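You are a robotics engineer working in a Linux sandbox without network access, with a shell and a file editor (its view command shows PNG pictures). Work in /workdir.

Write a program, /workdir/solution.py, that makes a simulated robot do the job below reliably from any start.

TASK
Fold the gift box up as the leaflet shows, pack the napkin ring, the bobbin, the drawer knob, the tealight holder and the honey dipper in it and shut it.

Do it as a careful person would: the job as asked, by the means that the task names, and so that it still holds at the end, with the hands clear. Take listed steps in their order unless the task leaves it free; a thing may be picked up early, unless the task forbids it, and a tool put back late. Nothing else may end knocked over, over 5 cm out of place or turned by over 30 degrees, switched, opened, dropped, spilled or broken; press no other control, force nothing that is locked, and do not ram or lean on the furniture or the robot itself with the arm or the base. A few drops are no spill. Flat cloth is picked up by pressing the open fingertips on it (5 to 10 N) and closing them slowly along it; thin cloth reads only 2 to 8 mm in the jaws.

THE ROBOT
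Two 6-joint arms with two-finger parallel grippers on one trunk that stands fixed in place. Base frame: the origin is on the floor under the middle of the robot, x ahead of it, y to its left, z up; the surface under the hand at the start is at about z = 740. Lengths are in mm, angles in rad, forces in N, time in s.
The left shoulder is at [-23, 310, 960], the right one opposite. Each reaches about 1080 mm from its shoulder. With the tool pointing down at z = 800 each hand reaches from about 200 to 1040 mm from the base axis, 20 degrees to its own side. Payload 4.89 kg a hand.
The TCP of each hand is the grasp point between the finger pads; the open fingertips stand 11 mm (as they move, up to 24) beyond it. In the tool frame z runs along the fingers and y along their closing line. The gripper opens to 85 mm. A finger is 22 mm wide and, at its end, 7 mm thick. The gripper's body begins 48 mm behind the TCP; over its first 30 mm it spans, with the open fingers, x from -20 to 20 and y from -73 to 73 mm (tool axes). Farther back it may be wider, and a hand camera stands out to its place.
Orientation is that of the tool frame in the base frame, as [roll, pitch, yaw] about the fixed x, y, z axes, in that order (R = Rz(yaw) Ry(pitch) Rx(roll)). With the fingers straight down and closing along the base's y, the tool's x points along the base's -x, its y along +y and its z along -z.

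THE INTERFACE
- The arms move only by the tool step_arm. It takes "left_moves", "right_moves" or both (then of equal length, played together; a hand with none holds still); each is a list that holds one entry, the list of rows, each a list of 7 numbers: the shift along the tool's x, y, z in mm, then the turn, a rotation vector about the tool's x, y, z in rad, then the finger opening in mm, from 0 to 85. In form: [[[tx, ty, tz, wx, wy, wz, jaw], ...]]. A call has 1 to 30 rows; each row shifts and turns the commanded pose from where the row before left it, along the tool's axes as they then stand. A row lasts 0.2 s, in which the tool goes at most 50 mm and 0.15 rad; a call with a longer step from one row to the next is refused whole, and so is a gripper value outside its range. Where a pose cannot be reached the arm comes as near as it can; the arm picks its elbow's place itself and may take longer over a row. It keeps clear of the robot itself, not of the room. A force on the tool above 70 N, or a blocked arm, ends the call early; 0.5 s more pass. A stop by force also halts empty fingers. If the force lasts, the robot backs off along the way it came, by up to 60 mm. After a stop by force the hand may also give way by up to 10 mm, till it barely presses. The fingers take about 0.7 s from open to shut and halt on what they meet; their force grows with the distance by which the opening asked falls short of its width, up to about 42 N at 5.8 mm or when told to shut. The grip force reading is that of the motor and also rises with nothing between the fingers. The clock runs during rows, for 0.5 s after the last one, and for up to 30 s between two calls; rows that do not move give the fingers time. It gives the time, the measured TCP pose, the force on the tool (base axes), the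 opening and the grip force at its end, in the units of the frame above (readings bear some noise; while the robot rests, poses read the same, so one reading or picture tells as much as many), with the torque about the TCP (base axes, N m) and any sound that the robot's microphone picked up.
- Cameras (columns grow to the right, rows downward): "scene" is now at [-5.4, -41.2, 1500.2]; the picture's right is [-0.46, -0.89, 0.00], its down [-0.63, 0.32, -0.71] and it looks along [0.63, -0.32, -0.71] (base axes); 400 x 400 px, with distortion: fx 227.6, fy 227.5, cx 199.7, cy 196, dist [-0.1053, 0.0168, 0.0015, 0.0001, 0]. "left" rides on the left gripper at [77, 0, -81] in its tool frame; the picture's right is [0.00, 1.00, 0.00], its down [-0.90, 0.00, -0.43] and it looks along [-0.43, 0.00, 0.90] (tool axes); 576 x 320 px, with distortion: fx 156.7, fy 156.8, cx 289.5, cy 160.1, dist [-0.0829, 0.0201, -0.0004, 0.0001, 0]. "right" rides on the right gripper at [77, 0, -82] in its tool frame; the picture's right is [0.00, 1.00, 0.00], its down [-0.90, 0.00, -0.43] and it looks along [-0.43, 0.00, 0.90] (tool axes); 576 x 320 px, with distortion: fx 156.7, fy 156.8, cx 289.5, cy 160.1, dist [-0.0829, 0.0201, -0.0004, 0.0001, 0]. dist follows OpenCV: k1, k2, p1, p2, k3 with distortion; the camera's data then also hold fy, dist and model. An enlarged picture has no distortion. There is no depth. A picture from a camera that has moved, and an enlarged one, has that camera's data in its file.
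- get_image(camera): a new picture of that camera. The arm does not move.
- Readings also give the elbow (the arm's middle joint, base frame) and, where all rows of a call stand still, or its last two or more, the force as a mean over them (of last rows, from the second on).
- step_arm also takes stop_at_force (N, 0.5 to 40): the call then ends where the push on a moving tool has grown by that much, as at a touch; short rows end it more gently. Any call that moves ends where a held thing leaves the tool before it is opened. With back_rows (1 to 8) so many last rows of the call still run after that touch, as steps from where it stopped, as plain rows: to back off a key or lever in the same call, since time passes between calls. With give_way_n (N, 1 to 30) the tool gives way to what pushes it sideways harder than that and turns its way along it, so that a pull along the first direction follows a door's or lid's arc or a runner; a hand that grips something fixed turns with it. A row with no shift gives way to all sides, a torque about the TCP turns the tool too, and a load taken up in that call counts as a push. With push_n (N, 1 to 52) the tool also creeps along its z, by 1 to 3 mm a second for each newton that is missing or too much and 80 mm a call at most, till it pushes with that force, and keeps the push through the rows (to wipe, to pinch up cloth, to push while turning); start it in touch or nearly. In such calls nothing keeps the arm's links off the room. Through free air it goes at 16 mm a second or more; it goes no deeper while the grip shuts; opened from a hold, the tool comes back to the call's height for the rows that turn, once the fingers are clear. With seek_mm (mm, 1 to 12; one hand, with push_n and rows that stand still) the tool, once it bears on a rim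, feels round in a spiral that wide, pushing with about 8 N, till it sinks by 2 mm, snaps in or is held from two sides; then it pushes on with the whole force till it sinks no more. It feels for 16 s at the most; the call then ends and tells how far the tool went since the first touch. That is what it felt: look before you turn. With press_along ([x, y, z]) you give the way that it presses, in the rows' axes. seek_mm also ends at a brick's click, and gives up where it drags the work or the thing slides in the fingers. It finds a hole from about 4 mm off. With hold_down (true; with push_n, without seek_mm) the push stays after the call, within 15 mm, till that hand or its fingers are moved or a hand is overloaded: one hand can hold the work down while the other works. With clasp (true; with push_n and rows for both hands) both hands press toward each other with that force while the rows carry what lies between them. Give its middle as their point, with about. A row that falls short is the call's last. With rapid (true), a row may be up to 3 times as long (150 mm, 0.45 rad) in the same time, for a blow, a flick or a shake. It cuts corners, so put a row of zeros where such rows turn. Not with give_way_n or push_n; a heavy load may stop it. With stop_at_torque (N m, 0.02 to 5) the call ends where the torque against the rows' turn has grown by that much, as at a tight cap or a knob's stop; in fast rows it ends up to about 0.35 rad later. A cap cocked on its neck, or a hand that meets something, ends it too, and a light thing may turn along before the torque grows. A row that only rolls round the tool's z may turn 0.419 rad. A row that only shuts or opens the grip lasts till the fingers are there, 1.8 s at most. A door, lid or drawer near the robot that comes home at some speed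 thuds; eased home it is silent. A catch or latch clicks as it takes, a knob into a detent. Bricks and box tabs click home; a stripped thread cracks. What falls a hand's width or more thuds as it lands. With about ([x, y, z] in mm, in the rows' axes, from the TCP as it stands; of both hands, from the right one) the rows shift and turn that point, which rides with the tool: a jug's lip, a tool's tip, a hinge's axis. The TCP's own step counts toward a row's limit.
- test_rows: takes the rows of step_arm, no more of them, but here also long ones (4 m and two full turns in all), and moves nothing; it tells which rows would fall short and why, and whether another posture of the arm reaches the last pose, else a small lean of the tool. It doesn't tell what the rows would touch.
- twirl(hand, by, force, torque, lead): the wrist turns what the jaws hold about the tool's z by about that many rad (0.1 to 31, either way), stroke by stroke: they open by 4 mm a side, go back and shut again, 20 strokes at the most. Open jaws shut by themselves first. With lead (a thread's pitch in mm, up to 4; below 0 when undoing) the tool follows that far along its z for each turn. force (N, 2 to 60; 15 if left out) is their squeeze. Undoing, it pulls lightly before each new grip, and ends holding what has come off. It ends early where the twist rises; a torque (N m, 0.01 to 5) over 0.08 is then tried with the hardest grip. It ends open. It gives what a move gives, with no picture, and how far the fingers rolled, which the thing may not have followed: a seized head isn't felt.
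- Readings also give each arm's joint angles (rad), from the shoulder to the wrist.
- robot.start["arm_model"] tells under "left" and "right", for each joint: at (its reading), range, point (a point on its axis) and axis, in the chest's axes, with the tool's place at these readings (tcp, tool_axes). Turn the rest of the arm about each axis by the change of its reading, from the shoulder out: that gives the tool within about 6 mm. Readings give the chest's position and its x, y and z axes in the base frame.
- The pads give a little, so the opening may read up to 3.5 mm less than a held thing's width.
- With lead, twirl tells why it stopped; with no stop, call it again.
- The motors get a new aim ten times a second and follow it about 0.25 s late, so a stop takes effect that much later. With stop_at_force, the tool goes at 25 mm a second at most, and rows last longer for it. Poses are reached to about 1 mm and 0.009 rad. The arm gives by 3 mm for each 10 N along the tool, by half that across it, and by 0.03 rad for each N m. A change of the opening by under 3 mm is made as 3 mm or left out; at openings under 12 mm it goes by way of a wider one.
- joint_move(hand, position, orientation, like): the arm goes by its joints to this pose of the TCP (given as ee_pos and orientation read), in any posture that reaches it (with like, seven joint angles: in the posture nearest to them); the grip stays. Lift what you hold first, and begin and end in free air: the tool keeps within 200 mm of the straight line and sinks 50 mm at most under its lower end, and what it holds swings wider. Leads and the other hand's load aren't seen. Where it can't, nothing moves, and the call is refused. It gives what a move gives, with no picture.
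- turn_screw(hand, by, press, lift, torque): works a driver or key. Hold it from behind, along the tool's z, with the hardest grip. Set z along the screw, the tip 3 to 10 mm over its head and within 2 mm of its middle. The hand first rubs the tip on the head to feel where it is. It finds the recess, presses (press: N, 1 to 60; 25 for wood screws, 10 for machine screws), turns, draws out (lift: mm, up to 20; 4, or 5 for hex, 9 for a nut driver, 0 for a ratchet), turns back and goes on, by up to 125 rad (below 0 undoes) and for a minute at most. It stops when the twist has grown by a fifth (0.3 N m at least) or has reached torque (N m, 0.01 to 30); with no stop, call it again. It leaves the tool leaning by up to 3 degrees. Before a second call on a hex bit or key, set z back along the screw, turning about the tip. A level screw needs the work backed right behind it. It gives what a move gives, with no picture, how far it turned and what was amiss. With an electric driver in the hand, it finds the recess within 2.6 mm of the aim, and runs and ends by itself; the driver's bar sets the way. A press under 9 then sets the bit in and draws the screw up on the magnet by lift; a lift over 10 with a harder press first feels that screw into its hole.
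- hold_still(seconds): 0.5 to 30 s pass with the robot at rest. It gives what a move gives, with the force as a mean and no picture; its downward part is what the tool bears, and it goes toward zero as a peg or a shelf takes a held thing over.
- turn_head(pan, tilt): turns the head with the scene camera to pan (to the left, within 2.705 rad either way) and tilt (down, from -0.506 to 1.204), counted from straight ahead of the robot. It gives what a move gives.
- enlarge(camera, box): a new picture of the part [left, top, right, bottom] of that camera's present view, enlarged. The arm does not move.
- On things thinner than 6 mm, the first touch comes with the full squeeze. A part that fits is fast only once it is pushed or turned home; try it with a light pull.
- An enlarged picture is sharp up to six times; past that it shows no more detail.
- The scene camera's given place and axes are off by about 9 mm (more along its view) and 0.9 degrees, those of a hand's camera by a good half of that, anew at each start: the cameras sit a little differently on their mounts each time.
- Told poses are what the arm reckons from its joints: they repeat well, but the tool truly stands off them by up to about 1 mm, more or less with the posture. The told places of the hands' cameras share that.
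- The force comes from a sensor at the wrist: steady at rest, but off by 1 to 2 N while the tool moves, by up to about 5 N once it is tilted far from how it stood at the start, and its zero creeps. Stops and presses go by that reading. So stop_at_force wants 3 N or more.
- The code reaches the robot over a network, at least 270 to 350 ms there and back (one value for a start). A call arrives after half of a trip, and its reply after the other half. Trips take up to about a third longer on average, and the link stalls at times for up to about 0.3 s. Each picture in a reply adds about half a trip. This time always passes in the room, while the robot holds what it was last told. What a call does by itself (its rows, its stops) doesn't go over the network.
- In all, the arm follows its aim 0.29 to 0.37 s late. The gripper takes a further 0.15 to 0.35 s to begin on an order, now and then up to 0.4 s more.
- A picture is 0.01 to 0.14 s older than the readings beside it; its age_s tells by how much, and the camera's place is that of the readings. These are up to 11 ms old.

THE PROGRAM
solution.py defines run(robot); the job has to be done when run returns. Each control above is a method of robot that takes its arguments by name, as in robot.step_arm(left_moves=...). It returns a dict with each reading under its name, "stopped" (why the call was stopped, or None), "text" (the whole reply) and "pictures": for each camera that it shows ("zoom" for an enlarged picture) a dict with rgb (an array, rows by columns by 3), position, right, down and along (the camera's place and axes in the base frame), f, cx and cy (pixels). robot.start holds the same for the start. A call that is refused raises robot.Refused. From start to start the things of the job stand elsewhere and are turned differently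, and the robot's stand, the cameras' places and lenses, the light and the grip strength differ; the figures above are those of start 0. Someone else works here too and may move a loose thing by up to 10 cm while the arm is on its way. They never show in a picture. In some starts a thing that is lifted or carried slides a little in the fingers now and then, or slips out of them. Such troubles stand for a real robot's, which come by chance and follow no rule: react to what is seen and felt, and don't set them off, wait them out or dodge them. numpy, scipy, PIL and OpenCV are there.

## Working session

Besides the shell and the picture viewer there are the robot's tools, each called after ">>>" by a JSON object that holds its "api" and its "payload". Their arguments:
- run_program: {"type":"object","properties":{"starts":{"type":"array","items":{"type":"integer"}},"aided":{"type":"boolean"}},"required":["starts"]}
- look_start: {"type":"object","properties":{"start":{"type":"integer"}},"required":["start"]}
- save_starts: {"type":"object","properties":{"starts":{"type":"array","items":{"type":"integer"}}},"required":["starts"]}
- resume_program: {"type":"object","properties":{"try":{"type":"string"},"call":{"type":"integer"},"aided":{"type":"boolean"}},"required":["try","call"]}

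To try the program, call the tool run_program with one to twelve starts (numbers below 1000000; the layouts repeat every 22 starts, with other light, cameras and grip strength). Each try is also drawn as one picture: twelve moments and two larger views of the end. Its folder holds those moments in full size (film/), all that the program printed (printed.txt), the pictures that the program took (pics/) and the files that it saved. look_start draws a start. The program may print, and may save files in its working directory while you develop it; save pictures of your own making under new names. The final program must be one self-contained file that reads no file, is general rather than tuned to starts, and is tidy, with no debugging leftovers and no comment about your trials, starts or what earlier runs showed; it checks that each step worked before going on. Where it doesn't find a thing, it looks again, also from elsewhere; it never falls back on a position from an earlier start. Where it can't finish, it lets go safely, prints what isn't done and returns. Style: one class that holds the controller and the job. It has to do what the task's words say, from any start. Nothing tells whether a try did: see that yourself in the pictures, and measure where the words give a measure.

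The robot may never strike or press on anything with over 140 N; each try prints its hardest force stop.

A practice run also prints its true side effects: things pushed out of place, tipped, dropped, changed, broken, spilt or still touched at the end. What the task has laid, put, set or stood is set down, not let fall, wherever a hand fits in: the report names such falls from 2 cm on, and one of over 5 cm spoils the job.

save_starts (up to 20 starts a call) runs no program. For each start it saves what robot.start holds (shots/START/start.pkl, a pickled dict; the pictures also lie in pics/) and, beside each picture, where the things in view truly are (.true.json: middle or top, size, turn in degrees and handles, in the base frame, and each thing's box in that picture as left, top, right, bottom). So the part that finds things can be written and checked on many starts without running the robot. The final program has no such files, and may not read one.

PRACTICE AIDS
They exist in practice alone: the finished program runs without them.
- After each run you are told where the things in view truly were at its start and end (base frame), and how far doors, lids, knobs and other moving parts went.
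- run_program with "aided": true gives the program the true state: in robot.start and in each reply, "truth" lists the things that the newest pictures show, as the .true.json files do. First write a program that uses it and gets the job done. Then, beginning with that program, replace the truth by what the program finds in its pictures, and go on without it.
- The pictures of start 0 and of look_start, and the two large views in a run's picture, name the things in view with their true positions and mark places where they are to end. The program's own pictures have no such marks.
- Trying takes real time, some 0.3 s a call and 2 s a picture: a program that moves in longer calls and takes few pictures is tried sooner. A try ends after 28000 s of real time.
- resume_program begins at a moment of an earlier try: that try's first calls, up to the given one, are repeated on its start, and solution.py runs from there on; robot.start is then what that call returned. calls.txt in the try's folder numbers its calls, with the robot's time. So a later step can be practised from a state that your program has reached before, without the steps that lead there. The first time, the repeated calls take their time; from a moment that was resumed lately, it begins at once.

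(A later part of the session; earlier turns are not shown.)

```bash
cd /workdir/src; cat e_job.py; cat c_eyes.py; cat dev.py; cat x27.py; cat go.sh; cat ../my/t2.py; cat ../my/sum.sh; cat ../my/lg.sh
```

```text
    # ----- the job -----

    def find_all(self):
        self.survey()
        return True

    def fold(self, name):
        """Makes one of the folds, unless it is made; returns whether the panel stands as it should."""
        top, dwell, least = FOLDS[name]
        if self.folds[name] < least:
            if self.settled is None or self.shift_from(self.settled) > 25:
                self.place_blank()
            self.clear_way()
            if name == "front wall":
                self.fold_front_wall()
            elif name == "back wall":
                self.raise_lid()
            elif "ear" in name:
                self.fold_ear(name, top)
            else:
                self.fold_panel(name, top, dwell)
        return self.folds[name] >= least

    def shut(self):
        """Shuts the box once all the things are seen in it; returns whether it is shut."""
        if self.folds["lid"] < 30:
            view = self.peer()
            for name in THINGS:
                if name not in self.things or self.refind(name, [view]) == np.inf:
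                    self.find_things([name])
            if not all([self.pack(name) for name in THINGS]):
                return False
        if self.folds["back wall"] + self.folds["lid"] < 174:
            self.clear_way()
            self.shut_lid()
        return self.folds["back wall"] + self.folds["lid"] >= 174

    def release(self):
        """Opens the fingers that are on the card and lifts both hands off the box."""
        for hand in HANDS:
            self.resync(hand)
            if self.reading[hand + "_opening"] > 1.5:
                self.play({hand: [(*self.aimed(hand)[:2], min(85, self.reading[hand + "_opening"] + 45))] * 5})
        self.let_go()

    def achieve(self, step, panel=None):
        """Repeats a step until it has worked; after trouble it lets go and looks at the box and the panel afresh."""
        trouble = None
        for tries in range(7):
            try:
                if trouble:
                    self.release()
                if trouble and self.edge:
                    before = self.corners()
                    self.inspect({panel: self.folds[panel]} if panel else {}, crease_of(panel)[0][1] if panel else 0)
                    self.trusting = isinstance(trouble, Astray) and self.shift_from(before) < 4
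                    if tries in (2, 4) and not self.trusting:
                        self.place_blank()
                trouble = None
                if step():
                    return True
                self.S('NOT YET')
            except (Trouble, self.robot.Refused) as error:
                trouble = error
                print(f"Trying again: {error}.")
        return False

    def steps(self):
        """What has to be done, in its order: a description, the step, and the panel that it moves."""
        steps = [("find the blank and the things", self.find_all, None)]
        steps += [(f"fold the {name}", functools.partial(self.fold, name), name) for name in FOLDS]
        steps += [(f"pack the {name}", functools.partial(self.pack, name), None) for name in THINGS]
        return steps + [("shut the lid", self.shut, "lid")]

    def run(self):
        steps = self.steps()
        while steps and self.achieve(*steps[0][1:]):
            steps.pop(0)
        try:
            self.release()
            self.travel({hand: self.resting(hand) for hand in HANDS})
        except (Trouble, self.robot.Refused) as error:
            print(f"The hands stay where they are: {error}.")
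        print("Not done: " + "; ".join(step[0] for step in steps) if steps else "The box is folded, packed and shut.")

    # ----- seeing -----

    def look(self, camera):
        """A picture with its camera's place, and the part of it that the arms leave clear."""
        picture = self.call("enlarge", camera=camera, box=FRAMING[camera])["pictures"]["zoom"]
        view = {"camera": camera, "rgb": cv2.GaussianBlur(picture["rgb"].astype(np.float32), (0, 0), 0.7),
                "place": np.array(picture["position"]), "f": picture["f"], "centre": np.array([picture["cx"], picture["cy"]]),
                "axes": np.column_stack([picture[key] for key in ("right", "down", "along")])}
        solids = []
        for hand in HANDS:
            ends = arm_shape(hand, self.joints(hand), self.aim[hand][2] and self.reading[hand + "_opening"])[2][0]
            first = FINGERS - 2 if hand == camera else 0
            solids += [(pair[:, None] + (radius + 4) * AROUND).reshape(-1, 3) for pair, radius in zip(ends[first:], RADII[first:])]
        view["clear"] = 1 - shadow(view, self.mounts[camera], solids)
        return view

    def view_of(self, target, distance, sight=-UP, wide=None, hands=HANDS):
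        """Takes a hand to where its camera sees target, as nearly as can be along sight, and looks."""
        poses = [(target - distance * axes @ SIGHT - axes @ CAMERA, axes, 85) for axes in LOOKING]
        costs = np.array([np.degrees(np.arccos(min(1, pose[1] @ SIGHT @ unit(sight)))) / 5 for pose in poses])
        costs += 0 if wide is None else np.array([4 - 4 * pose[1][:, 1] @ wide for pose in poses])
        found, obstacles = [], self.obstacles()
        for hand in hands:
            q, shapes, room = self.postures(hand, poses, obstacles)
            room = np.minimum(room, shapes[:, FINGERS:, 0, 2].min(1) - self.origin[2] - 50)
            effort = np.abs(q - self.joints(hand)).max(1)
            found += [(costs[k] + effort[k], hand, k) for k in np.flatnonzero(room > 18)]
        for _, hand, k in sorted(found)[:6]:
            try:
                self.travel({hand: poses[k], OTHER[hand]: self.resting(OTHER[hand])})
                return self.look(hand)
            except Trouble:
                continue
        return None

    def frames(self, folds=None, origin=None, axes=None):
        """The panels' turns and shifts into the base frame."""
        origin, axes = (self.origin, self.axes) if origin is None else (origin, axes)
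        return {name: (axes @ rotation, origin + axes @ shift) for name, (rotation, shift) in panel_frames(folds or self.folds).items()}

    def fit_box(self, views, loose=(), calibrate=False):
        """Fits the box's place and loose folds to its outline in the views; keeps them if the outline bears them out."""
        names = [name for name in PANELS if name in loose or abs(self.folds[name]) > 4]
        cameras = sorted({view["camera"] for view in views})
        spread = np.r_[40, 40, 0.5 if calibrate else 0.01, 8, [8 if name in loose else 2.5 for name in names],
                       np.tile(np.repeat([5, 0.01] if calibrate else [1.3, 0.002], 3), len(cameras))]
        panels, points, _ = rim_points()

        def state(x):
            x = x * spread
            folds = {**self.folds, **{name: self.folds[name] + change for name, change in zip(names, x[4:])}}
            mounts = {**self.mounts, **{c: self.mounts[c] + change for c, change in zip(cameras, x[4 + len(names):].reshape(-1, 6))}}
            return folds, self.origin + x[:3], turn(UP, x[3]) @ self.axes, mounts

        def misses(x):
            *box, mounts = state(x)
            frames = self.frames(*box)
            return np.concatenate([((project(view, mounts[view["camera"]], placed(frames, panels[k], points[k])) - edge) * normals).sum(1)
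                                   for view, (k, normals, edge, _) in zip(views, matches)])
        x = np.zeros(len(spread))
        for reach in (14, 8, 4, 3):
            *box, mounts = state(x)
            matches = [match_outline(view, mounts[view["camera"]], self.frames(*box), reach) for view in views]
            miss = misses(x)
            slopes = np.column_stack([(misses(x + step) - miss) / 1e-3 for step in 1e-3 * np.eye(len(x))])
            for _ in range(5):
                weights = 0.3 / (1 + (miss / (0.25 * reach)) ** 2)
                certainty = slopes.T @ (slopes * weights[:, None]) + np.eye(len(x))
                step = np.linalg.solve(certainty, slopes.T @ (weights * miss) + x)
                x, miss = x - step, miss - slopes @ step
        doubt = spread * np.sqrt(np.diag(np.linalg.inv(certainty)))
        agreed = [(np.abs(part) < 1.3).sum() for part in np.split(miss, np.cumsum([len(m[0]) for m in matches])[:-1])]
        self.note = (list(zip(agreed, [m[3] for m in matches])), doubt[[0, 1, 3]], [doubt[4 + names.index(n)] for n in loose])
        if any(count < 0.55 * m[3] - 12 for count, m in zip(agreed, matches)) or sum(agreed) < 50 or (doubt[[0, 1, 3]] > [3, 3, 0.8]).any():
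            return False
        folds, self.origin, self.axes, mounts = state(x)
        self.folds.update({name: folds[name] for name in loose})
        if calibrate:
            self.mounts = mounts
        return True

    def seek_box(self, views, span):
        """Finds the box afresh in the views, turned by up to span either way."""
        for step in (4, 2):
            headings = heading_of(self.axes[:, 0]) + np.arange(-span, span + 1, step)
            share, origin, heading = search_box(views, self.mounts, self.folds, self.origin, headings)
            if share < 0.25:
                return False
            self.origin, self.axes, span = origin, turn(UP, heading), 4
        return True

    def corners(self):
        return outline_of("base", panel_frames({})) @ self.axes.T + self.origin

    def shift_from(self, corners):
        return np.linalg.norm(self.corners() - corners, axis=1).max()

    def check_place(self):
        """Makes sure that the hands' cameras show the box where it is thought to be."""
        place, before = (self.origin, self.axes), self.corners()
        there = self.trusting or self.fit_box([self.look(hand) for hand in HANDS]) and self.shift_from(before) < 8
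        (self.origin, self.axes), self.trusting = place, False
        if not there:
            raise Astray("the box is not where it was")

    def inspect(self, guesses=(), y=80):
        """Looks down on the box, that far along it, for its place and the angles of the panels that are guessed."""
        self.let_go()
        for sight, distance in ((-UP, 300), (-UP, 400), (Y - 2 * UP, 380), (X - 2 * UP, 440), (-Y - 2 * UP, 380)):
            view = self.view_of(y * Y, distance + 60 * (not guesses), sight, Y)
            for afresh in (False, True) * bool(view):
                self.folds.update(guesses)
                if afresh and not self.seek_box([view], 40):
                    break
                if guesses:
                    self.fit_box([view], guesses)
                for name in guesses:
                    self.folds[name] = self.scan_fold(view, name)
                if self.fit_box([view], guesses):
                    return
        raise Trouble("the box is not to be seen")

    def scan_fold(self, view, name):
        """The angle at which a panel best covers the card in a picture; an ear over the flat card shows by its darker face."""
        mount, light = self.mounts[view["camera"]], view["rgb"].sum(-1)
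        card = np.clip((warmth(view["rgb"]) - 0.06) * 30, -1, 1) * view["clear"] * (light > 60)
        flat = [solid for other, solid in zip(PANELS, panel_solids(self.frames())) if other != name and np.ptp(solid[:, 2]) < 12]
        dark = np.clip((0.88 - light / cv2.morphologyEx(light + 1, cv2.MORPH_CLOSE, np.ones((25, 25)))) * 12, -1, 1)
        dark *= view["clear"] * shadow(view, mount, flat) * ("ear" in name)

        def score(angle):
            solids = panel_solids(self.frames({**self.folds, name: angle}))
            own = shadow(view, mount, [solids[list(PANELS).index(name)]])
            return (shadow(view, mount, solids) * card).sum() + (own * dark).sum() - 0.5 * abs(angle - self.folds[name])
        return max(range(-72 if "ear" in name else 0, 130, 3), key=score)

    def survey(self):
        """Finds the blank, learns from it how the cameras sit, and maps the table."""
        self.origin = 700 * X + 740 * UP
        for pan in (None, 0.0, 0.7, -0.7):
            if pan is not None:
                self.travel({hand: self.resting(hand) for hand in HANDS})
                self.call("turn_head", pan=pan, tilt=0.75)
            glances = [self.look(camera) for camera in ("scene", *HANDS)]
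            if not self.seek_box(glances, 180):
                continue
            views = []
            for hand, (y, distance, sight, wide) in itertools.product(HANDS, SURVEY):
                views.append(self.view_of(y * Y, distance, np.array(sight), np.array(wide), [hand]))
            views = [view for view in views if view] + [self.look("scene")]
            if self.seek_box(views, 40) and self.fit_box(views, calibrate=True):
                self.map_table(views)
                return self.find_things(THINGS, views)
        raise Trouble("the blank is not to be seen")

    def map_table(self, views):
        """Maps the table's front edge, its free top, and how far each place is from other things that stand on it."""
        apart = distance_from(footprint(self.folds, self.origin, self.axes))
        looks = bare_table([overhead(view, self.mounts[view["camera"]], self.origin[2]) for view in views], (apart > 20) & (apart < 150))
        bare = np.nansum(looks, 0) > 0.45 * np.isfinite(looks).sum(0)
        labels = cv2.connectedComponents(cv2.morphologyEx(bare.astype(np.uint8), cv2.MORPH_OPEN, disc(10)) | (apart < 16))[1]
        top = labels == labels[apart == 0][0]
        self.edge = normal, offset = strongest_edge(looks, (apart < 25) | (apart > 400) | (distance_from(top) > 20), np.arange(-80, 80, 0.5))
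        depth, along = GRID @ normal[:2] - offset, GRID @ np.cross(UP, normal)[:2]
        beyond = (depth < 8) | (along < np.percentile(along[top & (depth > 30)], 1) + 8)
        free = cv2.morphologyEx((top | beyond).astype(np.uint8), cv2.MORPH_CLOSE, disc(45))
        self.top = (free > 0) & ~beyond
        self.clutter = distance_from(1 - free) - distance_from(free)

    def spot_things(self, names, views, area):
        """The patches of wood in an area that the other things do not account for."""
        known = [capsule_of(name, *place) for name, place in self.things.items() if name not in names]
        return wooden_things(views, self.mounts, self.frames(), self.origin[2] + 13, area, known)

    def find_things(self, names, views=()):
        """Looks over the table until each of these things is found."""
        views, last = list(views), [self.thing(name)[0][:2] for name in names if name in self.things]
        self.things = {name: place for name, place in self.things.items() if name not in names}
        for x, y in (*last, (100, -330), (0, 0), (220, -330), (0, -450), (0, 330), (250, 0), (-100, -330)):
            views += [view for view in [self.view_of(np.array([x, y, 0]), 360)] if view]
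            patches = self.spot_things(names, views, distance_from(self.top) < 20)
            costs = np.array([[unlikeness(name, patch) + np.linalg.norm(patch["centre"] - self.origin) / 1000 for patch in patches] for name in names])
            rows, columns = linear_sum_assignment(costs)
            self.note = costs[rows, columns]; self.S('things %s' % self.note)
            if len(rows) == len(names) and costs[rows, columns].max() < 2.6 + 0.1 * len(views):
                self.things.update({name: (patches[k]["centre"], patches[k]["heading"]) for name, k in zip(names, columns)})
                return
        raise Trouble("not all the things are to be seen")

    def refind(self, name, views, reach=45):
        """Takes a thing's place from close views; returns how far it was from where it was thought to be."""
        centre, heading = self.things[name]
        patches = self.spot_things([name], views, np.linalg.norm(GRID - centre[:2], axis=-1) < reach + THINGS[name][0] / 2 + 12)
        costs = [unlikeness(name, patch) + np.linalg.norm(patch["centre"] - centre) / reach for patch in patches]
        self.note = costs
        if min(costs, default=9) > 3:
            return np.inf
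        patch = patches[np.argmin(costs)]
        self.things[name] = patch["centre"], patch["heading"]
        return np.linalg.norm(capsule_of(name, *self.things[name])[0][:, None] - capsule_of(name, centre, heading)[0], axis=-1).min(1).max()
import builtins, pickle, time, traceback, os
np.set_printoptions(precision=1,suppress=True,linewidth=220,legacy='1.25')
_LOG=open('log.txt','w')
def log(*a): builtins.print(*a,file=_LOG,flush=True)
SHORT={n:''.join(w[0] for w in n.split()).upper() if ' ' in n else n for n in PANELS}
SHORT.update({'lid flap':'flap','right lid wing':'RW','left lid wing':'LW'})
PIV={'left side':(-96.5,0),'right side':(96.5,0),'back wall':(0,101.7),'front wall':(0,-101.7),'lid':(0,149.6),'lid flap':(0,342.6),'left lid wing':(-92,246.5),'right lid wing':(92,246.5),'wall top':(0,-149.5),'inner wall':(0,-156.2)}
STATE=('origin','axes','folds','aim','holder','mounts','edge','top','clutter','things','clicks','true','settled')
CHEAT=False; TAB=True
class Dev(GiftBoxJob):
    ncall=0; note=0; nview=0
    def __init__(s,robot):
        s.truth={}; s.true={}; s.tp=None; s.shown={}; super().__init__(robot); s.take(robot.start)
    def take(s,r):
        T={t['name']:t for t in r.get('truth') or []}; s.truth.update(T)
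        for t in T.values():
            if 'now' in t: s.true[t['name'][9:]]=t['now']
        if 'gift box' in T:
            g=T['gift box']; F=panel_frames(s.true); P=[(0,0)]; Q=[g['centre'][:2]]
            for n,p in PIV.items():
                if 'gift box '+n in T: R,t=F[n]; P.append((R@[*p,1.5]+t)[:2]); Q.append(T['gift box '+n]['pivot'][:2])
            P=np.array(P,float);Q=np.array(Q,float); a=g['yaw']
            if len(P)>=4:
                p=P-P.mean(0);q=Q-Q.mean(0); a=np.degrees(np.arctan2((p[:,0]*q[:,1]-p[:,1]*q[:,0]).sum(),(p*q).sum()))
            B=turn(UP,a); s.tp=np.r_[Q.mean(0)-B[:2,:2]@P.mean(0),740],a,g['tilt']
    def call(s,control,**a):
        r=super().call(control,**a); s.take(r); s.ncall+=1
        ex=[l[:300] for l in r['text'].split('\n') if l and not l.startswith(('left_','right_','chest','head','time_s','left joints','right joints'))]
        ex=[l for l in ex if 'the force on the tool changed' not in l or 'heard' in l]
        ex=[l for l in ex if not l.startswith('stops so far')]
        if ex and control in('step_arm','hold_still'): log('   !',r.get('time_s'),*ex)
        return r
    def look(s,camera):
        v=super().look(camera); v['id']=s.ncall
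        pickle.dump({'view':{**v,'rgb':v['rgb'].round().astype('u1'),'clear':np.packbits(v['clear'])},'true':dict(s.true),'tp':s.tp,'truth':dict(s.truth),**{k:getattr(s,k) for k in ('origin','axes','folds','mounts','things')}},open('v%03d.pkl'%s.ncall,'wb'))
        return v
    def off(s):
        return 'd%s %.1f'%(((s.tp[0]-s.origin)@s.axes)[:2],wrapped(s.tp[1]-heading_of(s.axes[:,0])))+(' tilt%d'%s.tp[2] if s.tp[2] else '') if s.tp else ''
    def S(s,tag):
        o=['%-8s'%tag,'#%d'%s.ncall,s.reading['time_s']]
        for h in HANDS:
            if h==s.holder: o+=['hold%.0f'%s.force(h)[2]]
            elif s.pose(h)[0][2]<260: o+=[h[0].upper(),s.pose(h)[0],'F',s.force(h).round().astype(int),'j%.0f'%s.reading[h+'_opening']]
        o+=[s.off(),' '.join('%s=%.0f'%(SHORT[k],v) for k,v in s.true.items() if abs(v-s.shown.get(k,0))>1.5)]
        if s.true.get('wall top',0)+s.true.get('inner wall',0)>130 and TAB:
            R,t=panel_frames(s.true)['inner wall']
            if not s.true.get('right lid wing',0)>20: o+=['tab',(R@[0,-204.9,1.5]+t)[1:]+[101.7,0]]
        s.shown.update({k:v for k,v in s.true.items() if abs(v-s.shown.get(k,0))>1.5})
        log(*o)
    def fit_box(s,views,loose=(),calibrate=False):
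        ok=super().fit_box(views,loose,calibrate)
        log('   fit',[v['id'] for v in views],'ok' if ok else 'FAILED',*s.note[:2],s.off(),*['%s %.0f(%.0f)+-%.1f'%(SHORT[n],s.folds[n],s.true.get(n,-999),d) for n,d in zip(loose,s.note[2])],'|',*['%s %.0f(%.0f)'%(SHORT[n],s.folds[n],v) for n,v in s.true.items() if abs(v-s.folds[n])>4 and n not in loose])
        return ok
    def plan(s,*a,**k):
        t=time.process_time(); r=super().plan(*a,**k)
        d='keep'
        if r[2]:
            z=r[2][1][:,2]; d='spot %s az %.0f tilt %.0f'%(contact(r[2])[:2],heading_of(-z)%360,np.degrees(np.arccos(-z[2])))
        log('plan',r[0],r[1],d,'room %.0f'%s.note,'cpu %.1f'%(time.process_time()-t)); return r
    def find_things(s,names,views=()):
        super().find_things(names,views); log('   found',*[(n[:6],(s.things[n][0]-s.truth[n]['centre'])[:2]) for n in names if n in s.truth])
    def inspect(s,guesses=(),y=80):
        super().inspect(guesses,y)
        bad={n:v for n,v in s.true.items() if abs(v-s.folds[n])>10 and n in guesses}
        if bad: log('   WRONG',{n:(round(s.folds[n]),v) for n,v in bad.items()})
    def mark(s,label):
        log('== %s  #%d t=%.0f cpu=%.0f'%(label,s.ncall,s.reading['time_s'],time.process_time()))
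        pickle.dump({k:getattr(s,k) for k in STATE}|{'top':None if s.top is None else np.packbits(s.top),'clutter':None if s.top is None else s.clutter.clip(-300,300).astype('i2')},open('s%03d.pkl'%s.ncall,'wb'))
    def restore(s,blob):
        import base64,zlib
        s.__dict__.update(pickle.loads(zlib.decompress(base64.b64decode(blob)))); s.shown=dict(s.true)
        if s.top is not None: s.top=np.unpackbits(s.top)[:s.clutter.size].reshape(s.clutter.shape)>0; s.clutter=s.clutter.astype('f4')
def print(*a): log('PRINT',*a); builtins.print(*a)
def run(robot):
    extra='left_ee_pos' not in robot.start
    if extra: robot.start=robot.hold_still(seconds=0.5)
    s=Dev(robot)
    if FROM: _,n,blob=min(BLOBS,key=lambda b:abs(b[0]-robot.start['time_s'])); s.restore(blob); s.ncall=n+extra
    if FROM and s.settled is None: s.settled=s.corners()
    def marked(label,f):
        def g(): s.mark(label); return f()
        return g
    all_=[(d.replace('fold the ','').replace('pack the ','').replace(' the lid','').replace('find the blank and the things','survey'),f,p) for d,f,p in s.steps()]
    L=[a[0] for a in all_]; alias={'front':'front wall'}
    part=[(l,marked(l,f),p) for l,f,p in all_[L.index(alias.get(FROM,FROM)) if FROM else 0:L.index(alias.get(UNTIL,UNTIL))+1 if UNTIL else None]]
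    s.steps=lambda: list(part)
    try:
        s.run(); s.mark('end'); s.call('get_image',camera='scene'); s.shown={}; s.S('final')
    except BaseException: log(traceback.format_exc())
#!/bin/bash
# go.sh xfile [run,run.. label] [until]: builds solution.py; with runs+label it resumes from that mark
cd /workdir/src
python3 - "$@" <<'PY'
import sys,re,zlib,base64
a=sys.argv[1:]+[None]*4
x,runs,label,until=a[:4]
o='FROM=None;UNTIL=%r\n'%(until or None)
if runs and runs!='-':
    o='FROM=%r;UNTIL=%r;BLOBS=[]\n'%(label,until or None)
    for run in runs.split(','):
        m=[l for l in open('/workdir/runs/%s/log.txt'%run) if l.startswith('== %s  '%label)][-1]
        n=int(re.search(r'#(\d+)',m)[1]); t=int(re.search(r't=(\d+)',m)[1])
        o+='BLOBS.append((%d,%d,%r))\n'%(t,n,base64.b64encode(zlib.compress(open('/workdir/runs/%s/s%03d.pkl'%(run,n),'rb').read())))
        print('resume',run,'call',n,'t',t)
open('/tmp/opt.py','w').write(o)
PY
./mk.sh /tmp/opt.py $1
import sys,pickle,numpy as np,cv2
G={}
exec(''.join(open('/workdir/src/'+f).read() for f in ('a_head.py','a_see.py','b_motion.py','c_eyes.py','c_fold.py','d_move.py')),G)
globals().update(G)
np.set_printoptions(precision=1,suppress=True,linewidth=200)
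def state(run,n):
    s=GiftBoxJob.__new__(GiftBoxJob); s.__dict__.update(pickle.load(open('/workdir/runs/%s/s%03d.pkl'%(run,n),'rb')))
    s.top=np.unpackbits(s.top)[:s.clutter.size].reshape(s.clutter.shape)>0; s.clutter=s.clutter.astype('f4'); s.S=lambda *a:None
    s.reading={}
    for h in HANDS: s.reading.update({h+'_ee_pos':s.aim[h][0],h+'_orientation':Rotation.from_matrix(s.aim[h][1]).as_euler('xyz'),h+'_opening':85})
    return s
def chart(s,zone=None,out='/workdir/my/a.png'):
    im=np.dstack([s.top*90]*3).astype('u1'); im[s.clutter<0]=(0,0,120)
    if zone is not None: im[zone>0]=(60,110,60)
    im[footprint(s.folds,s.origin,s.axes)>0]=(80,140,190); im=cv2.resize(im,None,fx=2,fy=2)
    for n,p in s.things.items():
        e,r=capsule_of(n,*p); a,b=np.round(2*cell_of(e)).astype(int).tolist(); cv2.line(im,a,b,(255,255,255),int(r)); cv2.putText(im,n[:3],a,0,.5,(0,255,255))
    cv2.imwrite(out,im[:,100:900])
if __name__=='__main__':
    s=state('068_start3',18); s.things=pickle.load(open('/workdir/runs/068_start3/v040.pkl','rb'))['things']
    moves=s.blank_moves(); places=[(s.origin,s.axes)]+[p for m in moves for p in m[2]]; zone=np.max([footprint({},*p) for p in places],0)
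    chart(s,zone); print(s.things)
    def carry(name,places):
        P=places(); print(name,len(P),[(s.origin+s.axes@p[0])[:2] for p in P[::6]]); print(s.plan_carry(name,P))
    s.carry=carry; w=s.workable
    def wk(h,ways,o=None):
        r=w(h,ways,o); print(h,len(ways),len(r)); return r
    s.workable=wk; s.clear_zone(zone)
#!/bin/bash
# sum.sh runprefix: digest of each try
for d in /workdir/runs/$1*; do echo "## $(basename $d)"; grep -E '^== |PRINT|WRONG|NOT YET|Traceback|Error|passed its|heard|^final|^stopped|FAILED|left the tool' $d/log.txt | sed -E 's/stops so far: [0-9]+, the hardest at [0-9]+ N//; s/ \(the readings are from.*//; s/; the commanded.*//; s/  +/ /g; s/^== ([a-z ]+) #([0-9]+) t=.*/=\1#\2/' | python3 -c "
import sys
last=None
for l in sys.stdin:
    l=l.rstrip()
    if l.startswith('='): last=l; continue
    if 'click, click' in l or 'fit [' in l and 'FAILED' in l and '$F'=='' : continue
    print((last or '   ')+' '+l[:${W:-170}]); last=None
"; done
#!/bin/bash
# lg.sh run from [to]: short log
sed -n "/^== $2/,/^== ${3:-NEVER}/p" /workdir/runs/$1/log.txt | sed -E 's/stops so far: [0-9]+, the hardest at [0-9]+ N//; s/ \(the readings are from.*//; s/ \[[0-9. ]+\] d\[/ d[/; s/  +/ /g; s/\[ /[/g' | grep -vE '^ *[~^]*$|^ ! [0-9.]+ *$' | grep -vE "${X:-NEVER}" | cut -c1-${W:-170}
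```

```bash
cd /workdir/src; cat d_move.py
```

```text
    # ----- moving the things and the blank -----

    def thing(self, name):
        """A thing's centre and heading in the box's frame."""
        centre, heading = self.things[name]
        return (centre - self.origin) @ self.axes, heading - heading_of(self.axes[:, 0])

    def grips(self, name, floor):
        """Tool axes for taking a thing, with how far the TCP then is from its centre and what the lean costs."""
        length, width = THINGS[name][:2]
        grips = []
        for heading, tilt, way in itertools.product(range(0, 360, 20), (0, 15, 25, 35, 45), (1, -1)):
            axes = leaning(heading, tilt, 90 - 90 * way)
            if length > width:
                axes = tool_axes(axes[:, 2], x=way * level(self.thing(name)[1]))
            if abs(axes[2, 1]) < 0.35 and (tilt or (heading == 0 if length > width else way > 0)):
                tip = floor + 2.5 + 11 * abs(axes[2, 0]) + (width / 2 + 12) * abs(axes[2, 1])
                aim = floor + (10 if length > width else 15)
                offset = (aim - 13) * UP + axes[:, 2] * ((tip - aim) / axes[2, 2] - TIP)
                grips.append((axes, offset, tilt / 6 + 15 * abs(axes[2, 1])))
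        return grips

    def plan_carry(self, name, places):
        """A hand with the poses in which it takes a thing and sets it down at one of the places (centre, headings, cost)."""
        centre, heading = self.thing(name)
        width, obstacles = THINGS[name][1], self.obstacles(without=name)
        floor = CARD * (sample(distance_from(footprint(self.folds, self.origin, self.axes)), cell_of(self.things[name][0][None, None]))[0, 0] < 30)
        grips = self.grips(name, floor)
        takes = [(centre + offset, axes, min(85, width + 24)) for axes, offset, _ in grips]
        choices = [(min(room, 12) - grips[k][2] - 0.5 * effort, hand, k)
                   for hand in HANDS for k, _, room, effort in self.workable(hand, [[hover(pose, 85), pose] for pose in takes], obstacles)]
        for _, hand, k in sorted(choices, reverse=True):
            axes, offset, _ = grips[k]
            options = [(place, turn(UP, angle - heading), cost) for place, angles, cost in places for angle in angles]
            sets = [(place - floor * UP + rotation @ offset, rotation @ axes, width + 7) for place, rotation, _ in options]
            start = self.joints(hand, [takes[k]])[0]
            found = [(min(room, 10) - options[j][2] - 0.7 * np.abs(self.joints(hand, [sets[j]])[0] - start).max(), j)
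                     for j, _, room, _ in self.workable(hand, [[hover(pose, 85), pose] for pose in sets], obstacles)]
            if found:
                j = max(found)[1]
                return hand, takes[k], sets[j], heading_of(options[j][1] @ level(heading)), options[j][0]
        raise Trouble(f"no hand can take the {name} to its place")

    def take_up(self, name, places):
        """Finds a thing from close by and lifts it; returns the plan for carrying it to one of the places."""
        for _ in range(5):
            hand, take, *plan = self.plan_carry(name, places())
            boxed = self.is_inside(name)
            self.travel({hand: hover(take, 85), OTHER[hand]: self.resting(OTHER[hand])})
            moved = 0 if boxed else self.refind(name, [self.look(hand)])
            self.S('refind %s %.1f %s' % (name, moved, self.note))
            if moved == np.inf:
                self.find_things([name])
            if moved > 4:
                continue
            shut = (*take[:2], 0)
            self.stroke(hand, (25, hover(take, 60 if boxed else 40)))
            if not self.stroke(hand, (5, take), stop_at_force=6):
                self.stroke(hand, (5, shut, shut), (8, shifted(shut, 16 * UP)), (25, hover(shut, 85)))
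                self.S('lifted')
                if self.is_holding(hand):
                    return hand, take, *plan
            self.let_go()
            self.find_things([name])
        raise Trouble(f"the {name} could not be taken up")

    def is_holding(self, hand):
        return self.aim[hand][2] == 0 and self.reading[hand + "_opening"] > 5

    def set_down(self, hand, pose):
        """Lowers what a hand holds until it stands, and lets go of it."""
        if not self.stroke(hand, (5, shifted((*pose[:2], 0), 14 * UP)), stop_at_force=7):
            self.stroke(hand, (3, shifted((*pose[:2], 0), -4 * UP)), stop_at_force=3)
        self.S('down')
        here = (*self.pose(hand)[:2], min(85, self.reading[hand + "_opening"] + 12))
        self.stroke(hand, (5, here, here, here), (10, shifted(here, 30 * UP)), (30, hover(here, 85)), (30, (*hover(here, 85)[:2], 85)))

    def carry(self, name, places):
        """Takes a thing to one of the places, and sees where it has come to lie."""
        self.let_go()
        hand, take, put, heading, place = self.take_up(name, places)
        del self.things[name]
        try:
            self.travel({hand: hover((*put[:2], 0), 85)})
        except Trouble:
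            put = shifted(self.pose(hand), (take[0] - self.pose(hand)[0]) * UP)
            place = put[0] * [1, 1, 0] + 13 * UP
        held = self.is_holding(hand)
        if held:
            self.set_down(hand, put)
        self.things[name] = self.origin + self.axes @ place, heading + heading_of(self.axes[:, 0])
        if not held or self.refind(name, [self.peer() if self.is_inside(name) else self.look(hand)]) == np.inf:
            self.find_things([name])
        self.S('set %s %s' % (name, self.thing(name)[0] - place))

    def peer(self):
        """A close view down into the box, which also gives the box's place afresh."""
        view = self.view_of(np.zeros(3), 235, wide=Y)
        if view is None or not self.fit_box([view]):
            self.inspect()
        return view or self.look("scene")

    def is_inside(self, name):
        return self.folds["front wall"] > 80 and np.abs(self.thing(name)[0][:2]).max() < 97

    def gap_to_others(self, name, centre, heading):
        """How far a thing at this place in the box's frame would stay from the other things."""
        ends, radius = capsule_of(name, centre, heading)
        others = [capsule_of(other, *self.thing(other)) for other in self.things if other != name]
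        return gaps(ends[None], np.array([radius]), np.array([c[0] for c in others]), np.array([c[1] for c in others]))

    def least_of(self, field, name, centre, heading):
        """The least value of a map of distances under a thing at this place in the box's frame."""
        ends, radius = capsule_of(name, centre, heading)
        return sample(field, cell_of(np.linspace(*ends, 3) @ self.axes.T + self.origin)[None]).min() - radius

    def free_places(self, name, apart, near):
        """Places for a thing on the bare table, well apart from the box and the other things, the nearest to near first."""
        found, inland = [], distance_from(~self.top)
        for dx, dy in sorted(itertools.product(range(-400, 401, 25), repeat=2), key=np.linalg.norm):
            place = np.array([near[0] + dx, near[1] + dy, 13])
            angles = [a for a in self.thing(name)[1] + np.arange(0, 360, 45) if self.least_of(apart, name, place, a) > 52
                      and self.least_of(inland, name, place, a) > 25 and self.gap_to_others(name, place, a) > 30]
            reach = min(np.linalg.norm(self.origin + self.axes @ place - shoulder(hand)) for hand in HANDS)
            if angles and reach < 1040:
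                found.append((place, angles, np.hypot(dx, dy) / 40 + max(0, reach - 880) / 20))
            if len(found) == 30:
                break
        return found

    def clear_way(self, moves=()):
        """Takes the things away from where the box will lie after these moves, and from its way there."""
        shapes = [footprint(self.folds, *place) for move in moves for place in move[2][1:]] or [footprint(self.folds, self.origin, self.axes)]
        apart = np.minimum(distance_from(shapes[-1]), distance_from(np.max(shapes, 0)) + 20)
        for _ in range(10):
            gap, name = min([(self.least_of(apart, name, *self.thing(name)), name) for name in self.things if not self.is_inside(name)], default=(99, ""))
            if gap > 36:
                return
            self.carry(name, lambda: self.free_places(name, apart, self.thing(name)[0]))
        raise Trouble("the things could not be moved out of the way")

    def blank_moves(self):
        """Drags and swings that bring the blank square to the table's edge, with its left panels over it.

        Each is its kind, a shift or a turn about a pivot, and the blank's places on the way.
        """
        normal, offset = self.edge
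        along = np.cross(UP, normal)
        handy = -135 - 140 * normal[1]
        origin, axes, moves = self.origin, self.axes, []

        def allowed(places):
            overlap = [(footprint(self.folds, *place) * (self.clutter < 12)).sum() for place in places]
            return max(overlap) <= overlap[0] + 15 and (places[-1][0] + 75 * places[-1][1][:, 1]) @ normal - offset > 58
        for _ in range(8):
            front, rear = ((origin + y * axes[:, 1]) @ normal - offset - 88 for y in (-100, 286))
            slide = np.clip(origin @ along, handy - 12, handy + 12) - origin @ along
            square = abs(front - rear) < 16 or self.folds["back wall"] > 10
            inward = 88 + offset - origin @ normal if square else -min(front, rear)
            options = [("drag", shift, [(origin + k * shift, axes) for k in (0, 0.3, 0.6, 1)])
                       for shift in (inward * normal + slide * along, inward * normal, slide * along, inward * normal / 2)
                       if abs(shift @ normal) > (7 if square else 20) or abs(shift @ along) > 15]
            if not square:
                pivot, skew = (286 if front > rear else -100), wrapped(heading_of(normal) - heading_of(axes[:, 0]))
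                for angle in np.clip(skew, -24, 24) * np.array([1, 0.5]):
                    turned = [turn(UP, k * angle) @ axes for k in (0, 0.3, 0.6, 1)]
                    options.append(("swing", (pivot, angle), [(origin + pivot * (axes - new)[:, 1], new) for new in turned]))
            move = next((option for option in options if allowed(option[2])), None)
            if move is None:
                break
            moves.append(move)
            origin, axes = move[2][-1]
        return moves

    def work_alone(self, ways, costs):
        """Takes a hand to the start of one of the ways; returns the hand and that way."""
        hand, index = self.choose(ways, costs)
        self.travel({hand: ways[index][0], OTHER[hand]: self.resting(OTHER[hand])})
        self.check_place()
        return hand, ways[index]

    def drag_blank(self, shift):
        """Presses a finger on the base and drags the blank; the finger slides on by about a quarter."""
        shift = shift @ self.axes * min(1, 260 / np.linalg.norm(shift))
        options = list(itertools.product((0, -60, 60), (0, -50, 50), range(0, 360, 30), (0, 20, 35), (0, 180)))
        starts = [touching(np.array([x, y, 8]) - 0.12 * unit(shift) * min(np.linalg.norm(shift), 100), leaning(*angles)) for x, y, *angles in options]
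        ways = [[hover(start, 80), start, shifted(start, 1.24 * shift), hover(shifted(start, 1.24 * shift), 80)] for start in starts]
        hand, way = self.work_alone(ways, [tilt / 6 + np.hypot(x, y) / 10 for x, y, _, tilt, _ in options])
        self.lower(hand, way[1])
        self.press(hand, 12)
        along = [float(v) for v in -UP @ self.aim[hand][1]]
        self.stroke(hand, (10, shifted(self.aimed(hand), way[2][0] - way[1][0])), push_n=12, press_along=along)
        self.resync(hand)
        self.stroke(hand, (25, hover(self.aimed(hand), 80)))
        self.origin = self.origin + self.axes @ shift

    def swing_blank(self, pivot, angle):
        """Pushes one end of the blank sideways by its edge, so that it turns about a point near the other end."""
        name, flat, raised = ("right side", (142.7, -120), (102, -75)) if pivot > 0 else ("right lid wing", (132.2, 300), (97, 300))
        edge, centre = np.array([*(flat if self.folds[name] < 8 else raised), 0]), pivot * Y

        def at(axes, turned, gap, height):
            rotation = turn(UP, turned)
            place, axes, _ = touching(centre + rotation @ (edge + gap * X - centre), rotation @ axes, -rotation[:, 0])
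            return hover((place - 20 * UP, axes, 0), height)
        turns = [turn(X, lean) @ tool_axes(-UP, x=way * X) for lean in (0, 20, -20) for way in (1, -1)]
        ways = [[at(axes, 0, 12, 80), at(axes, 0, 12, 4), at(axes, angle, 0, 4), at(axes, angle, 10, 80)] for axes in turns]
        hand, way = self.work_alone(ways, [20 * abs(axes[1, 2]) for axes in turns])
        axes = way[0][1]
        self.lower(hand, way[1])
        self.stroke(hand, (1.5, at(axes, 0, 12, -6)), stop_at_force=3)
        floor = self.pose(hand)[0][2] - at(axes, 0, 12, 0)[0][2] + 0.4
        self.stroke(hand, (8, at(axes, 0, 10, floor), *[at(axes, a, 0, floor) for a in np.linspace(0, angle, 6)], at(axes, angle, 8, 6)), (30, way[3]))
        self.origin, self.axes = self.origin + self.axes @ (centre - turn(UP, angle) @ centre), turn(UP, angle) @ self.axes

    def place_blank(self):
        """Clears the things out of the way and brings the blank to where both hands can work on it."""
        for _ in range(10):
            moves = self.blank_moves()
            self.S('moves %s' % [m[:2] for m in moves])
            self.clear_way(moves)
            if not moves:
                break
            kind, amount, _ = moves[0]
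            self.drag_blank(amount) if kind == "drag" else self.swing_blank(*amount)
            self.inspect()
        self.settled = self.corners()

    def is_packed(self, name, centre, heading, margin=0):
        ends, radius = capsule_of(name, centre, heading)
        return (np.abs(ends[:, :2] - [0, 4]) + radius + margin < [85, 84]).all()

    def pack(self, name):
        """Sets a thing down in the box, clear of the others and of where the wings and the flap will come down."""
        def places():
            found = []
            for dx, dy in sorted(itertools.product(range(-120, 121, 12), repeat=2), key=np.linalg.norm):
                place = np.array([SLOTS[name][0] + dx, SLOTS[name][1] + dy, CARD + 13])
                angles = [a for a in range(0, 360, 30) if self.is_packed(name, place, a, 8) and self.gap_to_others(name, place, a) > 5]
                if angles:
                    found.append((place, angles, np.hypot(dx, dy) / 3))
            return found[:40]
        if name not in self.things:
            self.find_things([name])
        if not self.is_packed(name, *self.thing(name)):
            try:
                self.plan_carry(name, places())
            except Trouble:
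                apart = distance_from(footprint(self.folds, self.origin, self.axes))
                self.carry(name, lambda: self.free_places(name, apart, (0, -190)))
            self.carry(name, places)
        return self.is_packed(name, *self.thing(name))
```

```bash
cd /workdir; X='^ fit|^ !' W=200 my/lg.sh 072_start2 "front wall" | head -120
```

```text
== front wall #138 t=363 cpu=15
plan left 2 spot [0. 50.] az 140 tilt 35 room 23 cpu 0.8
held #143 381.2 L [-2.1 -220.9 100.6] F [0 0 0] j0 hold25 d[-0.9 -0.9] -0.0 
floor -2.1 #147 387.0 L [-1.8 -220.7 24.4] F [0 0 1] j0 hold41 d[-0.6 -0.9] -0.1 
push #149 390.2 L [0.4 -210. 25.7] F [1 -20 0] j0 hold40 d[0.1 2.2] -0.3 
t45 #150 392.4 L [0.4 -195.8 60. ] F [2 -13 7] j0 hold41 d[0.1 2.5] -0.2 WT=18 IW=29
rest #151 394.4 L [-0.1 -216.5 26.7] F [0 0 1] j0 hold42 d[0.3 2.3] -0.3 WT=4 IW=11
up #152 401.1 L [0.3 -108.3 94.2] F [1 -2 3] j0 hold41 d[0.6 2.6] -0.4 LS=82 RS=82 LFE=89 FW=86 WT=9 IW=15 RFE=89
over #153 404.9 L [0.3 -72.3 81.6] F [-1 -6 9] j0 hold41 d[0.6 2.6] -0.5 LFE=113 FW=93 WT=55 IW=26 RFE=119
back #154 406.2 L [-0.1 -72.7 80.2] F [0 2 9] j0 hold41 d[0.6 2.7] -0.5 WT=57 RFE=115
stopped #155 408.7 L [0.2 -74.5 71.1] F [-1 0 7] j0 hold40 d[0.7 2.6] -0.4 LS=90 RS=90 LFE=90 FW=89 WT=96 IW=21 RFE=90
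back #156 410.3 L [0.2 -75.7 75.4] F [-1 -1 4] j0 hold41 d[0.6 2.6] -0.4 FW=87 WT=81 IW=19
stopped #157 412.5 L [0.1 -75.3 71.2] F [-1 1 7] j0 hold41 d[0.6 2.6] -0.4 WT=96 IW=22
back #158 414.3 L [0. -79.5 76. ] F [0 0 4] j0 hold41 d[0.6 2.6] -0.4 FW=82 WT=83 IW=20
stopped #159 416.3 L [0.4 -78.7 74.3] F [0 -1 5] j0 hold40 d[0.6 2.6] -0.4 WT=88
back #160 418.3 L [0.6 -72. 76.2] F [1 -2 3] j0 hold41 d[0.6 2.6] -0.5 FW=90 WT=76
stopped #161 421.2 L [0.7 -71.1 60.1] F [1 4 4] j0 hold41 d[0.6 2.7] -0.5 WT=97 IW=50 tab [33. 7.7]
PRINT Trying again: the inner wall does not pass the ears.
 WRONG {'front wall': (65, 51.2)}
== front wall #167 t=438 cpu=22
plan left 2 spot [0. 50.] az 140 tilt 35 room 24 cpu 0.8
held #171 451.7 L [-0.2 -221.3 100.5] F [0 0 1] j0 hold21 d[-1.2 0.6] -0.1 LFE=87 FW=51 WT=55 IW=26 RFE=87
up #175 462.1 L [-0.2 -110.5 94.3] F [1 1 3] j0 hold40 d[-0.4 0.9] -0.2 FW=38 WT=68 IW=31
over #176 465.8 L [-0.5 -72.4 77.5] F [0 -1 2] j0 hold41 d[-0.4 1.1] -0.2 FW=66 WT=78 IW=34
back #177 467.3 L [-0.5 -75.5 77.7] F [1 1 2] j0 hold41 d[-0.4 1. ] -0.2 FW=62
stopped #178 469.3 L [-0.4 -74.8 75. ] F [-1 -1 3] j0 hold41 d[-0.2 0.9] -0.2 WT=75 IW=42
back #179 470.6 L [0.1 -75.6 75.3] F [0 2 3] j0 hold41 d[0. 0.8] -0.2 IW=40
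stopped #180 472.4 L [0.1 -75.5 74.9] F [-1 1 3] j0 hold41 d[0. 0.8] -0.2 IW=42
back #181 474.0 L [0.3 -80.8 76.2] F [0 2 3] j0 hold41 d[0.3 1. ] -0.5 FW=60 WT=76 IW=40
stopped #182 475.9 L [0.5 -80.7 75.7] F [0 1 4] j0 hold40 d[0.3 0.9] -0.5 WT=73 IW=44
back #183 478.0 L [0.3 -72.7 75.7] F [0 -1 1] j0 hold40 d[0.3 1. ] -0.5 FW=68 WT=76 IW=36
stopped #184 479.9 L [0.3 -71.8 73.7] F [0 -1 3] j0 hold40 d[0.4 1.1] -0.4 IW=40
PRINT Trying again: the inner wall does not pass the ears.
 WRONG {'front wall': (65, 51.3)}
moves [('drag', array([-8.8, -8.8, 0. ]))] #190 498.2 d[-1.3 1. ] -0.0 FW=51 WT=55 IW=26
moves [] #199 513.0 d[-0.7 -0.5] -0.0 
== front wall #199 t=513 cpu=31
plan right 2 spot [0. 75.] az 20 tilt 25 room 24 cpu 1.0
held #202 524.8 hold36 R [0. -221.3 100. ] F [0 -1 0] j0 d[-0.8 -0.5] 0.0 
up #206 536.1 hold41 R [0.3 -110.6 92.4] F [0 0 3] j0 d[0.1 -1.2] -0.1 FW=34 WT=71 IW=32
over #207 539.9 hold41 R [0.3 -73.1 75.8] F [0 -1 2] j0 d[0.5 -1.3] -0.3 FW=65 WT=79 IW=35
back #208 541.2 hold41 R [0.7 -75.8 75.8] F [-2 1 3] j0 d[0.5 -1.1] -0.3 
stopped #209 543.3 hold40 R [0.8 -75.7 75.2] F [-2 0 3] j0 d[0.5 -1.2] -0.3 WT=75 IW=41
back #210 544.7 hold41 R [0.2 -77.7 76.4] F [0 -1 1] j0 d[0.5 -1.1] -0.3 FW=62
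stopped #211 546.6 hold41 R [0. -77.3 75.3] F [-2 -1 2] j0 d[0.5 -1.2] -0.3 
back #212 548.0 hold41 R [0.4 -80.3 77. ] F [-1 1 1] j0 d[0.5 -1.2] -0.3 FW=60
stopped #213 550.2 hold41 R [0.5 -80. 76.6] F [-2 0 3] j0 d[0.5 -1.3] -0.3 IW=43
back #214 551.9 hold41 R [0.6 -73.3 75.4] F [-1 -1 1] j0 d[0.5 -1.2] -0.3 FW=68 IW=38
stopped #215 554.0 hold40 R [0.6 -72.3 73.9] F [-2 0 3] j0 d[0.6 -1.4] -0.2 IW=41
PRINT Trying again: the inner wall does not pass the ears.
 WRONG {'front wall': (77, 51.3)}
== front wall #220 t=565 cpu=33
plan right 2 spot [0. 50.] az 20 tilt 35 room 24 cpu 0.9
held #223 576.5 hold37 R [-1. -220.3 101.1] F [-1 -1 0] j0 d[-1.4 -1.9] -0.1 FW=51 WT=55 IW=26
up #227 588.0 hold42 R [-0.3 -109.6 94. ] F [-2 0 2] j0 d[-1.1 -2. ] -0.1 FW=37 WT=69 IW=31
over #228 591.8 hold42 R [-0.4 -72. 76.5] F [-1 -1 1] j0 d[-0.9 -2. ] -0.2 FW=66 WT=79 IW=34
back #229 593.1 hold42 R [-0.6 -75.5 77.2] F [0 0 1] j0 d[-0.7 -2. ] -0.3 FW=62
stopped #230 595.1 hold42 R [-0.3 -75. 75.4] F [-1 0 3] j0 d[-0.6 -2.1] -0.5 WT=75 IW=42
back #231 596.6 hold42 R [0.4 -77.3 76.4] F [0 0 2] j0 d[-0.6 -2.1] -0.4 WT=76 IW=40
stopped #232 598.5 hold42 R [-0.2 -77.3 76. ] F [-2 0 3] j0 d[-0.5 -2.1] -0.4 WT=74 IW=43
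back #233 599.9 hold42 R [0.3 -80.1 76.9] F [-1 1 3] j0 d[-0.5 -2.1] -0.4 FW=60 WT=76 IW=41
stopped #234 601.9 hold42 R [0.5 -80.1 76.5] F [-2 -1 4] j0 d[-0.5 -2.2] -0.4 WT=74 IW=44
back #235 603.6 hold42 R [0.6 -72.8 75.5] F [0 -2 1] j0 d[-0.4 -2.4] -0.4 FW=68 WT=76 IW=37
stopped #236 605.7 hold41 R [0.6 -72.3 74.1] F [-2 0 2] j0 d[-0.4 -2.1] -0.5 IW=41
PRINT Trying again: the inner wall does not pass the ears.
 WRONG {'front wall': (77, 51.3)}
moves [] #241 616.1 L [46.3 -101.3 217.3] F [0 0 0] j85 d[-1.3 -1.5] 0.0 FW=51 WT=55 IW=26
== front wall #241 t=616 cpu=34
plan right 2 spot [0. 50.] az 20 tilt 35 room 24 cpu 0.8
held #244 627.7 hold37 R [0.4 -220.7 102.6] F [0 -1 0] j0 d[-1.3 -1.6] 0.0 
up #248 639.1 hold43 R [0.4 -110.1 94.3] F [0 0 2] j0 d[-0.9 -2. ] -0.2 FW=38 WT=69 IW=31
over #249 642.9 hold42 R [0.5 -72.4 77.9] F [-1 -1 1] j0 d[-0.6 -1.9] -0.2 FW=66 WT=78 IW=34
back #250 644.2 hold42 R [0.2 -75.6 77.7] F [-1 0 2] j0 d[-0.6 -1.9] -0.2 FW=62
stopped #251 646.3 hold42 R [0.9 -74.9 75.6] F [-3 -2 3] j0 d[-0.6 -1.9] -0.2 WT=74 IW=42
back #252 647.7 hold42 R [0.1 -74.8 75.5] F [0 0 2] j0 d[-0.6 -1.8] -0.2 IW=40
stopped #253 649.6 hold42 R [0. -74.6 75.2] F [-1 1 3] j0 d[-0.6 -1.8] -0.2 IW=42
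back #254 651.5 hold41 R [0.3 -80.7 77.1] F [-2 0 3] j0 d[-0.4 -2. ] -0.2 FW=59 WT=77 IW=40
stopped #255 653.5 hold42 R [0.2 -80.7 76.5] F [-2 1 4] j0 d[-0.4 -2.1] -0.2 WT=73 IW=44
back #256 655.2 hold42 R [0.4 -73.2 75.7] F [-1 -1 1] j0 d[-0.5 -2.1] -0.2 FW=68 WT=76 IW=37
stopped #257 657.3 hold42 R [0.5 -71.8 74. ] F [-2 0 3] j0 d[-0.4 -1.9] -0.2 IW=41
PRINT Trying again: the inner wall does not pass the ears.
 WRONG {'front wall': (77, 51.3)}
== front wall #262 t=668 cpu=35
plan right 2 spot [0. 50.] az 20 tilt 35 room 24 cpu 0.9
held #265 679.4 hold35 R [-0.5 -221.1 100.5] F [0 0 0] j0 d[-1.4 -2. ] 0.0 FW=51 WT=55 IW=26
up #269 691.0 hold42 R [-0.1 -110.6 93.5] F [-1 0 2] j0 d[-1. -2.1] -0.1 FW=36 WT=70 IW=32
over #270 694.9 hold42 R [-0.4 -73.1 76.7] F [0 -1 1] j0 d[-0.9 -2. ] -0.3 FW=66 WT=79 IW=34
back #271 696.2 hold42 R [-0.4 -75.8 76.9] F [0 0 1] j0 d[-0.7 -2. ] -0.2 FW=63
stopped #272 698.2 hold42 R [0.1 -75.3 75.4] F [-2 -1 3] j0 d[-0.8 -2.1] -0.2 WT=75 IW=41
back #273 699.7 hold42 R [0.1 -75. 75.5] F [-1 1 2] j0 d[-0.9 -2. ] -0.3 
stopped #274 701.6 hold42 R [0.1 -74.8 75.3] F [-2 0 3] j0 d[-0.8 -1.9] -0.2 
back #275 703.4 hold42 R [0.4 -80.1 76.5] F [0 1 3] j0 d[-0.8 -2. ] -0.2 FW=61 WT=77 IW=40
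stopped #276 705.4 hold42 R [0.2 -79.9 76. ] F [-2 0 3] j0 d[-0.8 -2. ] -0.2 WT=73 IW=44
back #277 707.2 hold42 R [0.5 -73.1 75.8] F [0 -1 1] j0 d[-0.4 -2.1] -0.4 FW=68 WT=76 IW=37
stopped #278 709.3 hold41 R [0.5 -72.4 73.8] F [-2 0 3] j0 d[-0.2 -2.5] -0.3 IW=41
PRINT Trying again: the inner wall does not pass the ears.
 WRONG {'front wall': (77, 51.3)}
== front wall #283 t=720 cpu=37
plan right 2 spot [0. 50.] az 20 tilt 35 room 24 cpu 1.0
held #286 731.9 hold37 R [0.3 -222.8 102.8] F [0 -1 0] j0 d[-1.1 -2.3] 0.0 FW=51 WT=55 IW=26
up #290 743.2 hold43 R [0.7 -110.9 94.3] F [-1 0 2] j0 d[-0.8 -2.1] -0.1 FW=37 WT=69 IW=31
over #291 747.0 hold42 R [0.6 -72.7 77.7] F [0 -1 1] j0 d[-0.3 -2.2] -0.3 FW=66 WT=78 IW=34
back #292 748.4 hold42 R [0.2 -75.9 77.2] F [0 0 1] j0 d[-0.3 -2.3] -0.2 FW=62
stopped #293 750.5 hold43 R [0.7 -75.1 75.3] F [-2 -1 2] j0 d[-0.4 -2.2] -0.4 WT=75 IW=42
back #294 751.8 hold42 R [-0. -74.7 75.5] F [0 0 1] j0 d[-0.2 -2.3] -0.3 IW=40
stopped #295 753.8 hold42 R [0. -74.8 75.4] F [-2 1 2] j0 d[-0.2 -2.3] -0.3 
back #296 755.6 hold42 R [0.2 -80.7 76.9] F [-1 1 3] j0 d[-0.2 -2.3] -0.3 FW=60 WT=77
stopped #297 757.7 hold41 R [0.5 -80.3 76.4] F [-1 0 3] j0 d[-0.2 -2.3] -0.3 WT=74 IW=43
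back #298 759.6 hold42 R [0.5 -73.3 75.8] F [-1 -2 1] j0 d[-0.1 -2.3] -0.3 FW=68 WT=76 IW=37
stopped #299 761.7 hold42 R [0.3 -72. 73.8] F [-1 -2 4] j0 d[-0.2 -2.3] -0.3 WT=74 IW=42
PRINT Trying again: the inner wall does not pass the ears.
PRINT Not done: front wall; right lid wing; lid flap; left lid wing; back wall; honey dipper; tealight holder; napkin ring; bobbin; drawer knob; shut
== end #303 t=772 cpu=38
final #304 772.5 d[0.5 -2.3] -0.3 LBE=86 RBE=85 LS=90 RS=90 LFE=88 FW=51 WT=55 IW=26 RFE=88
```

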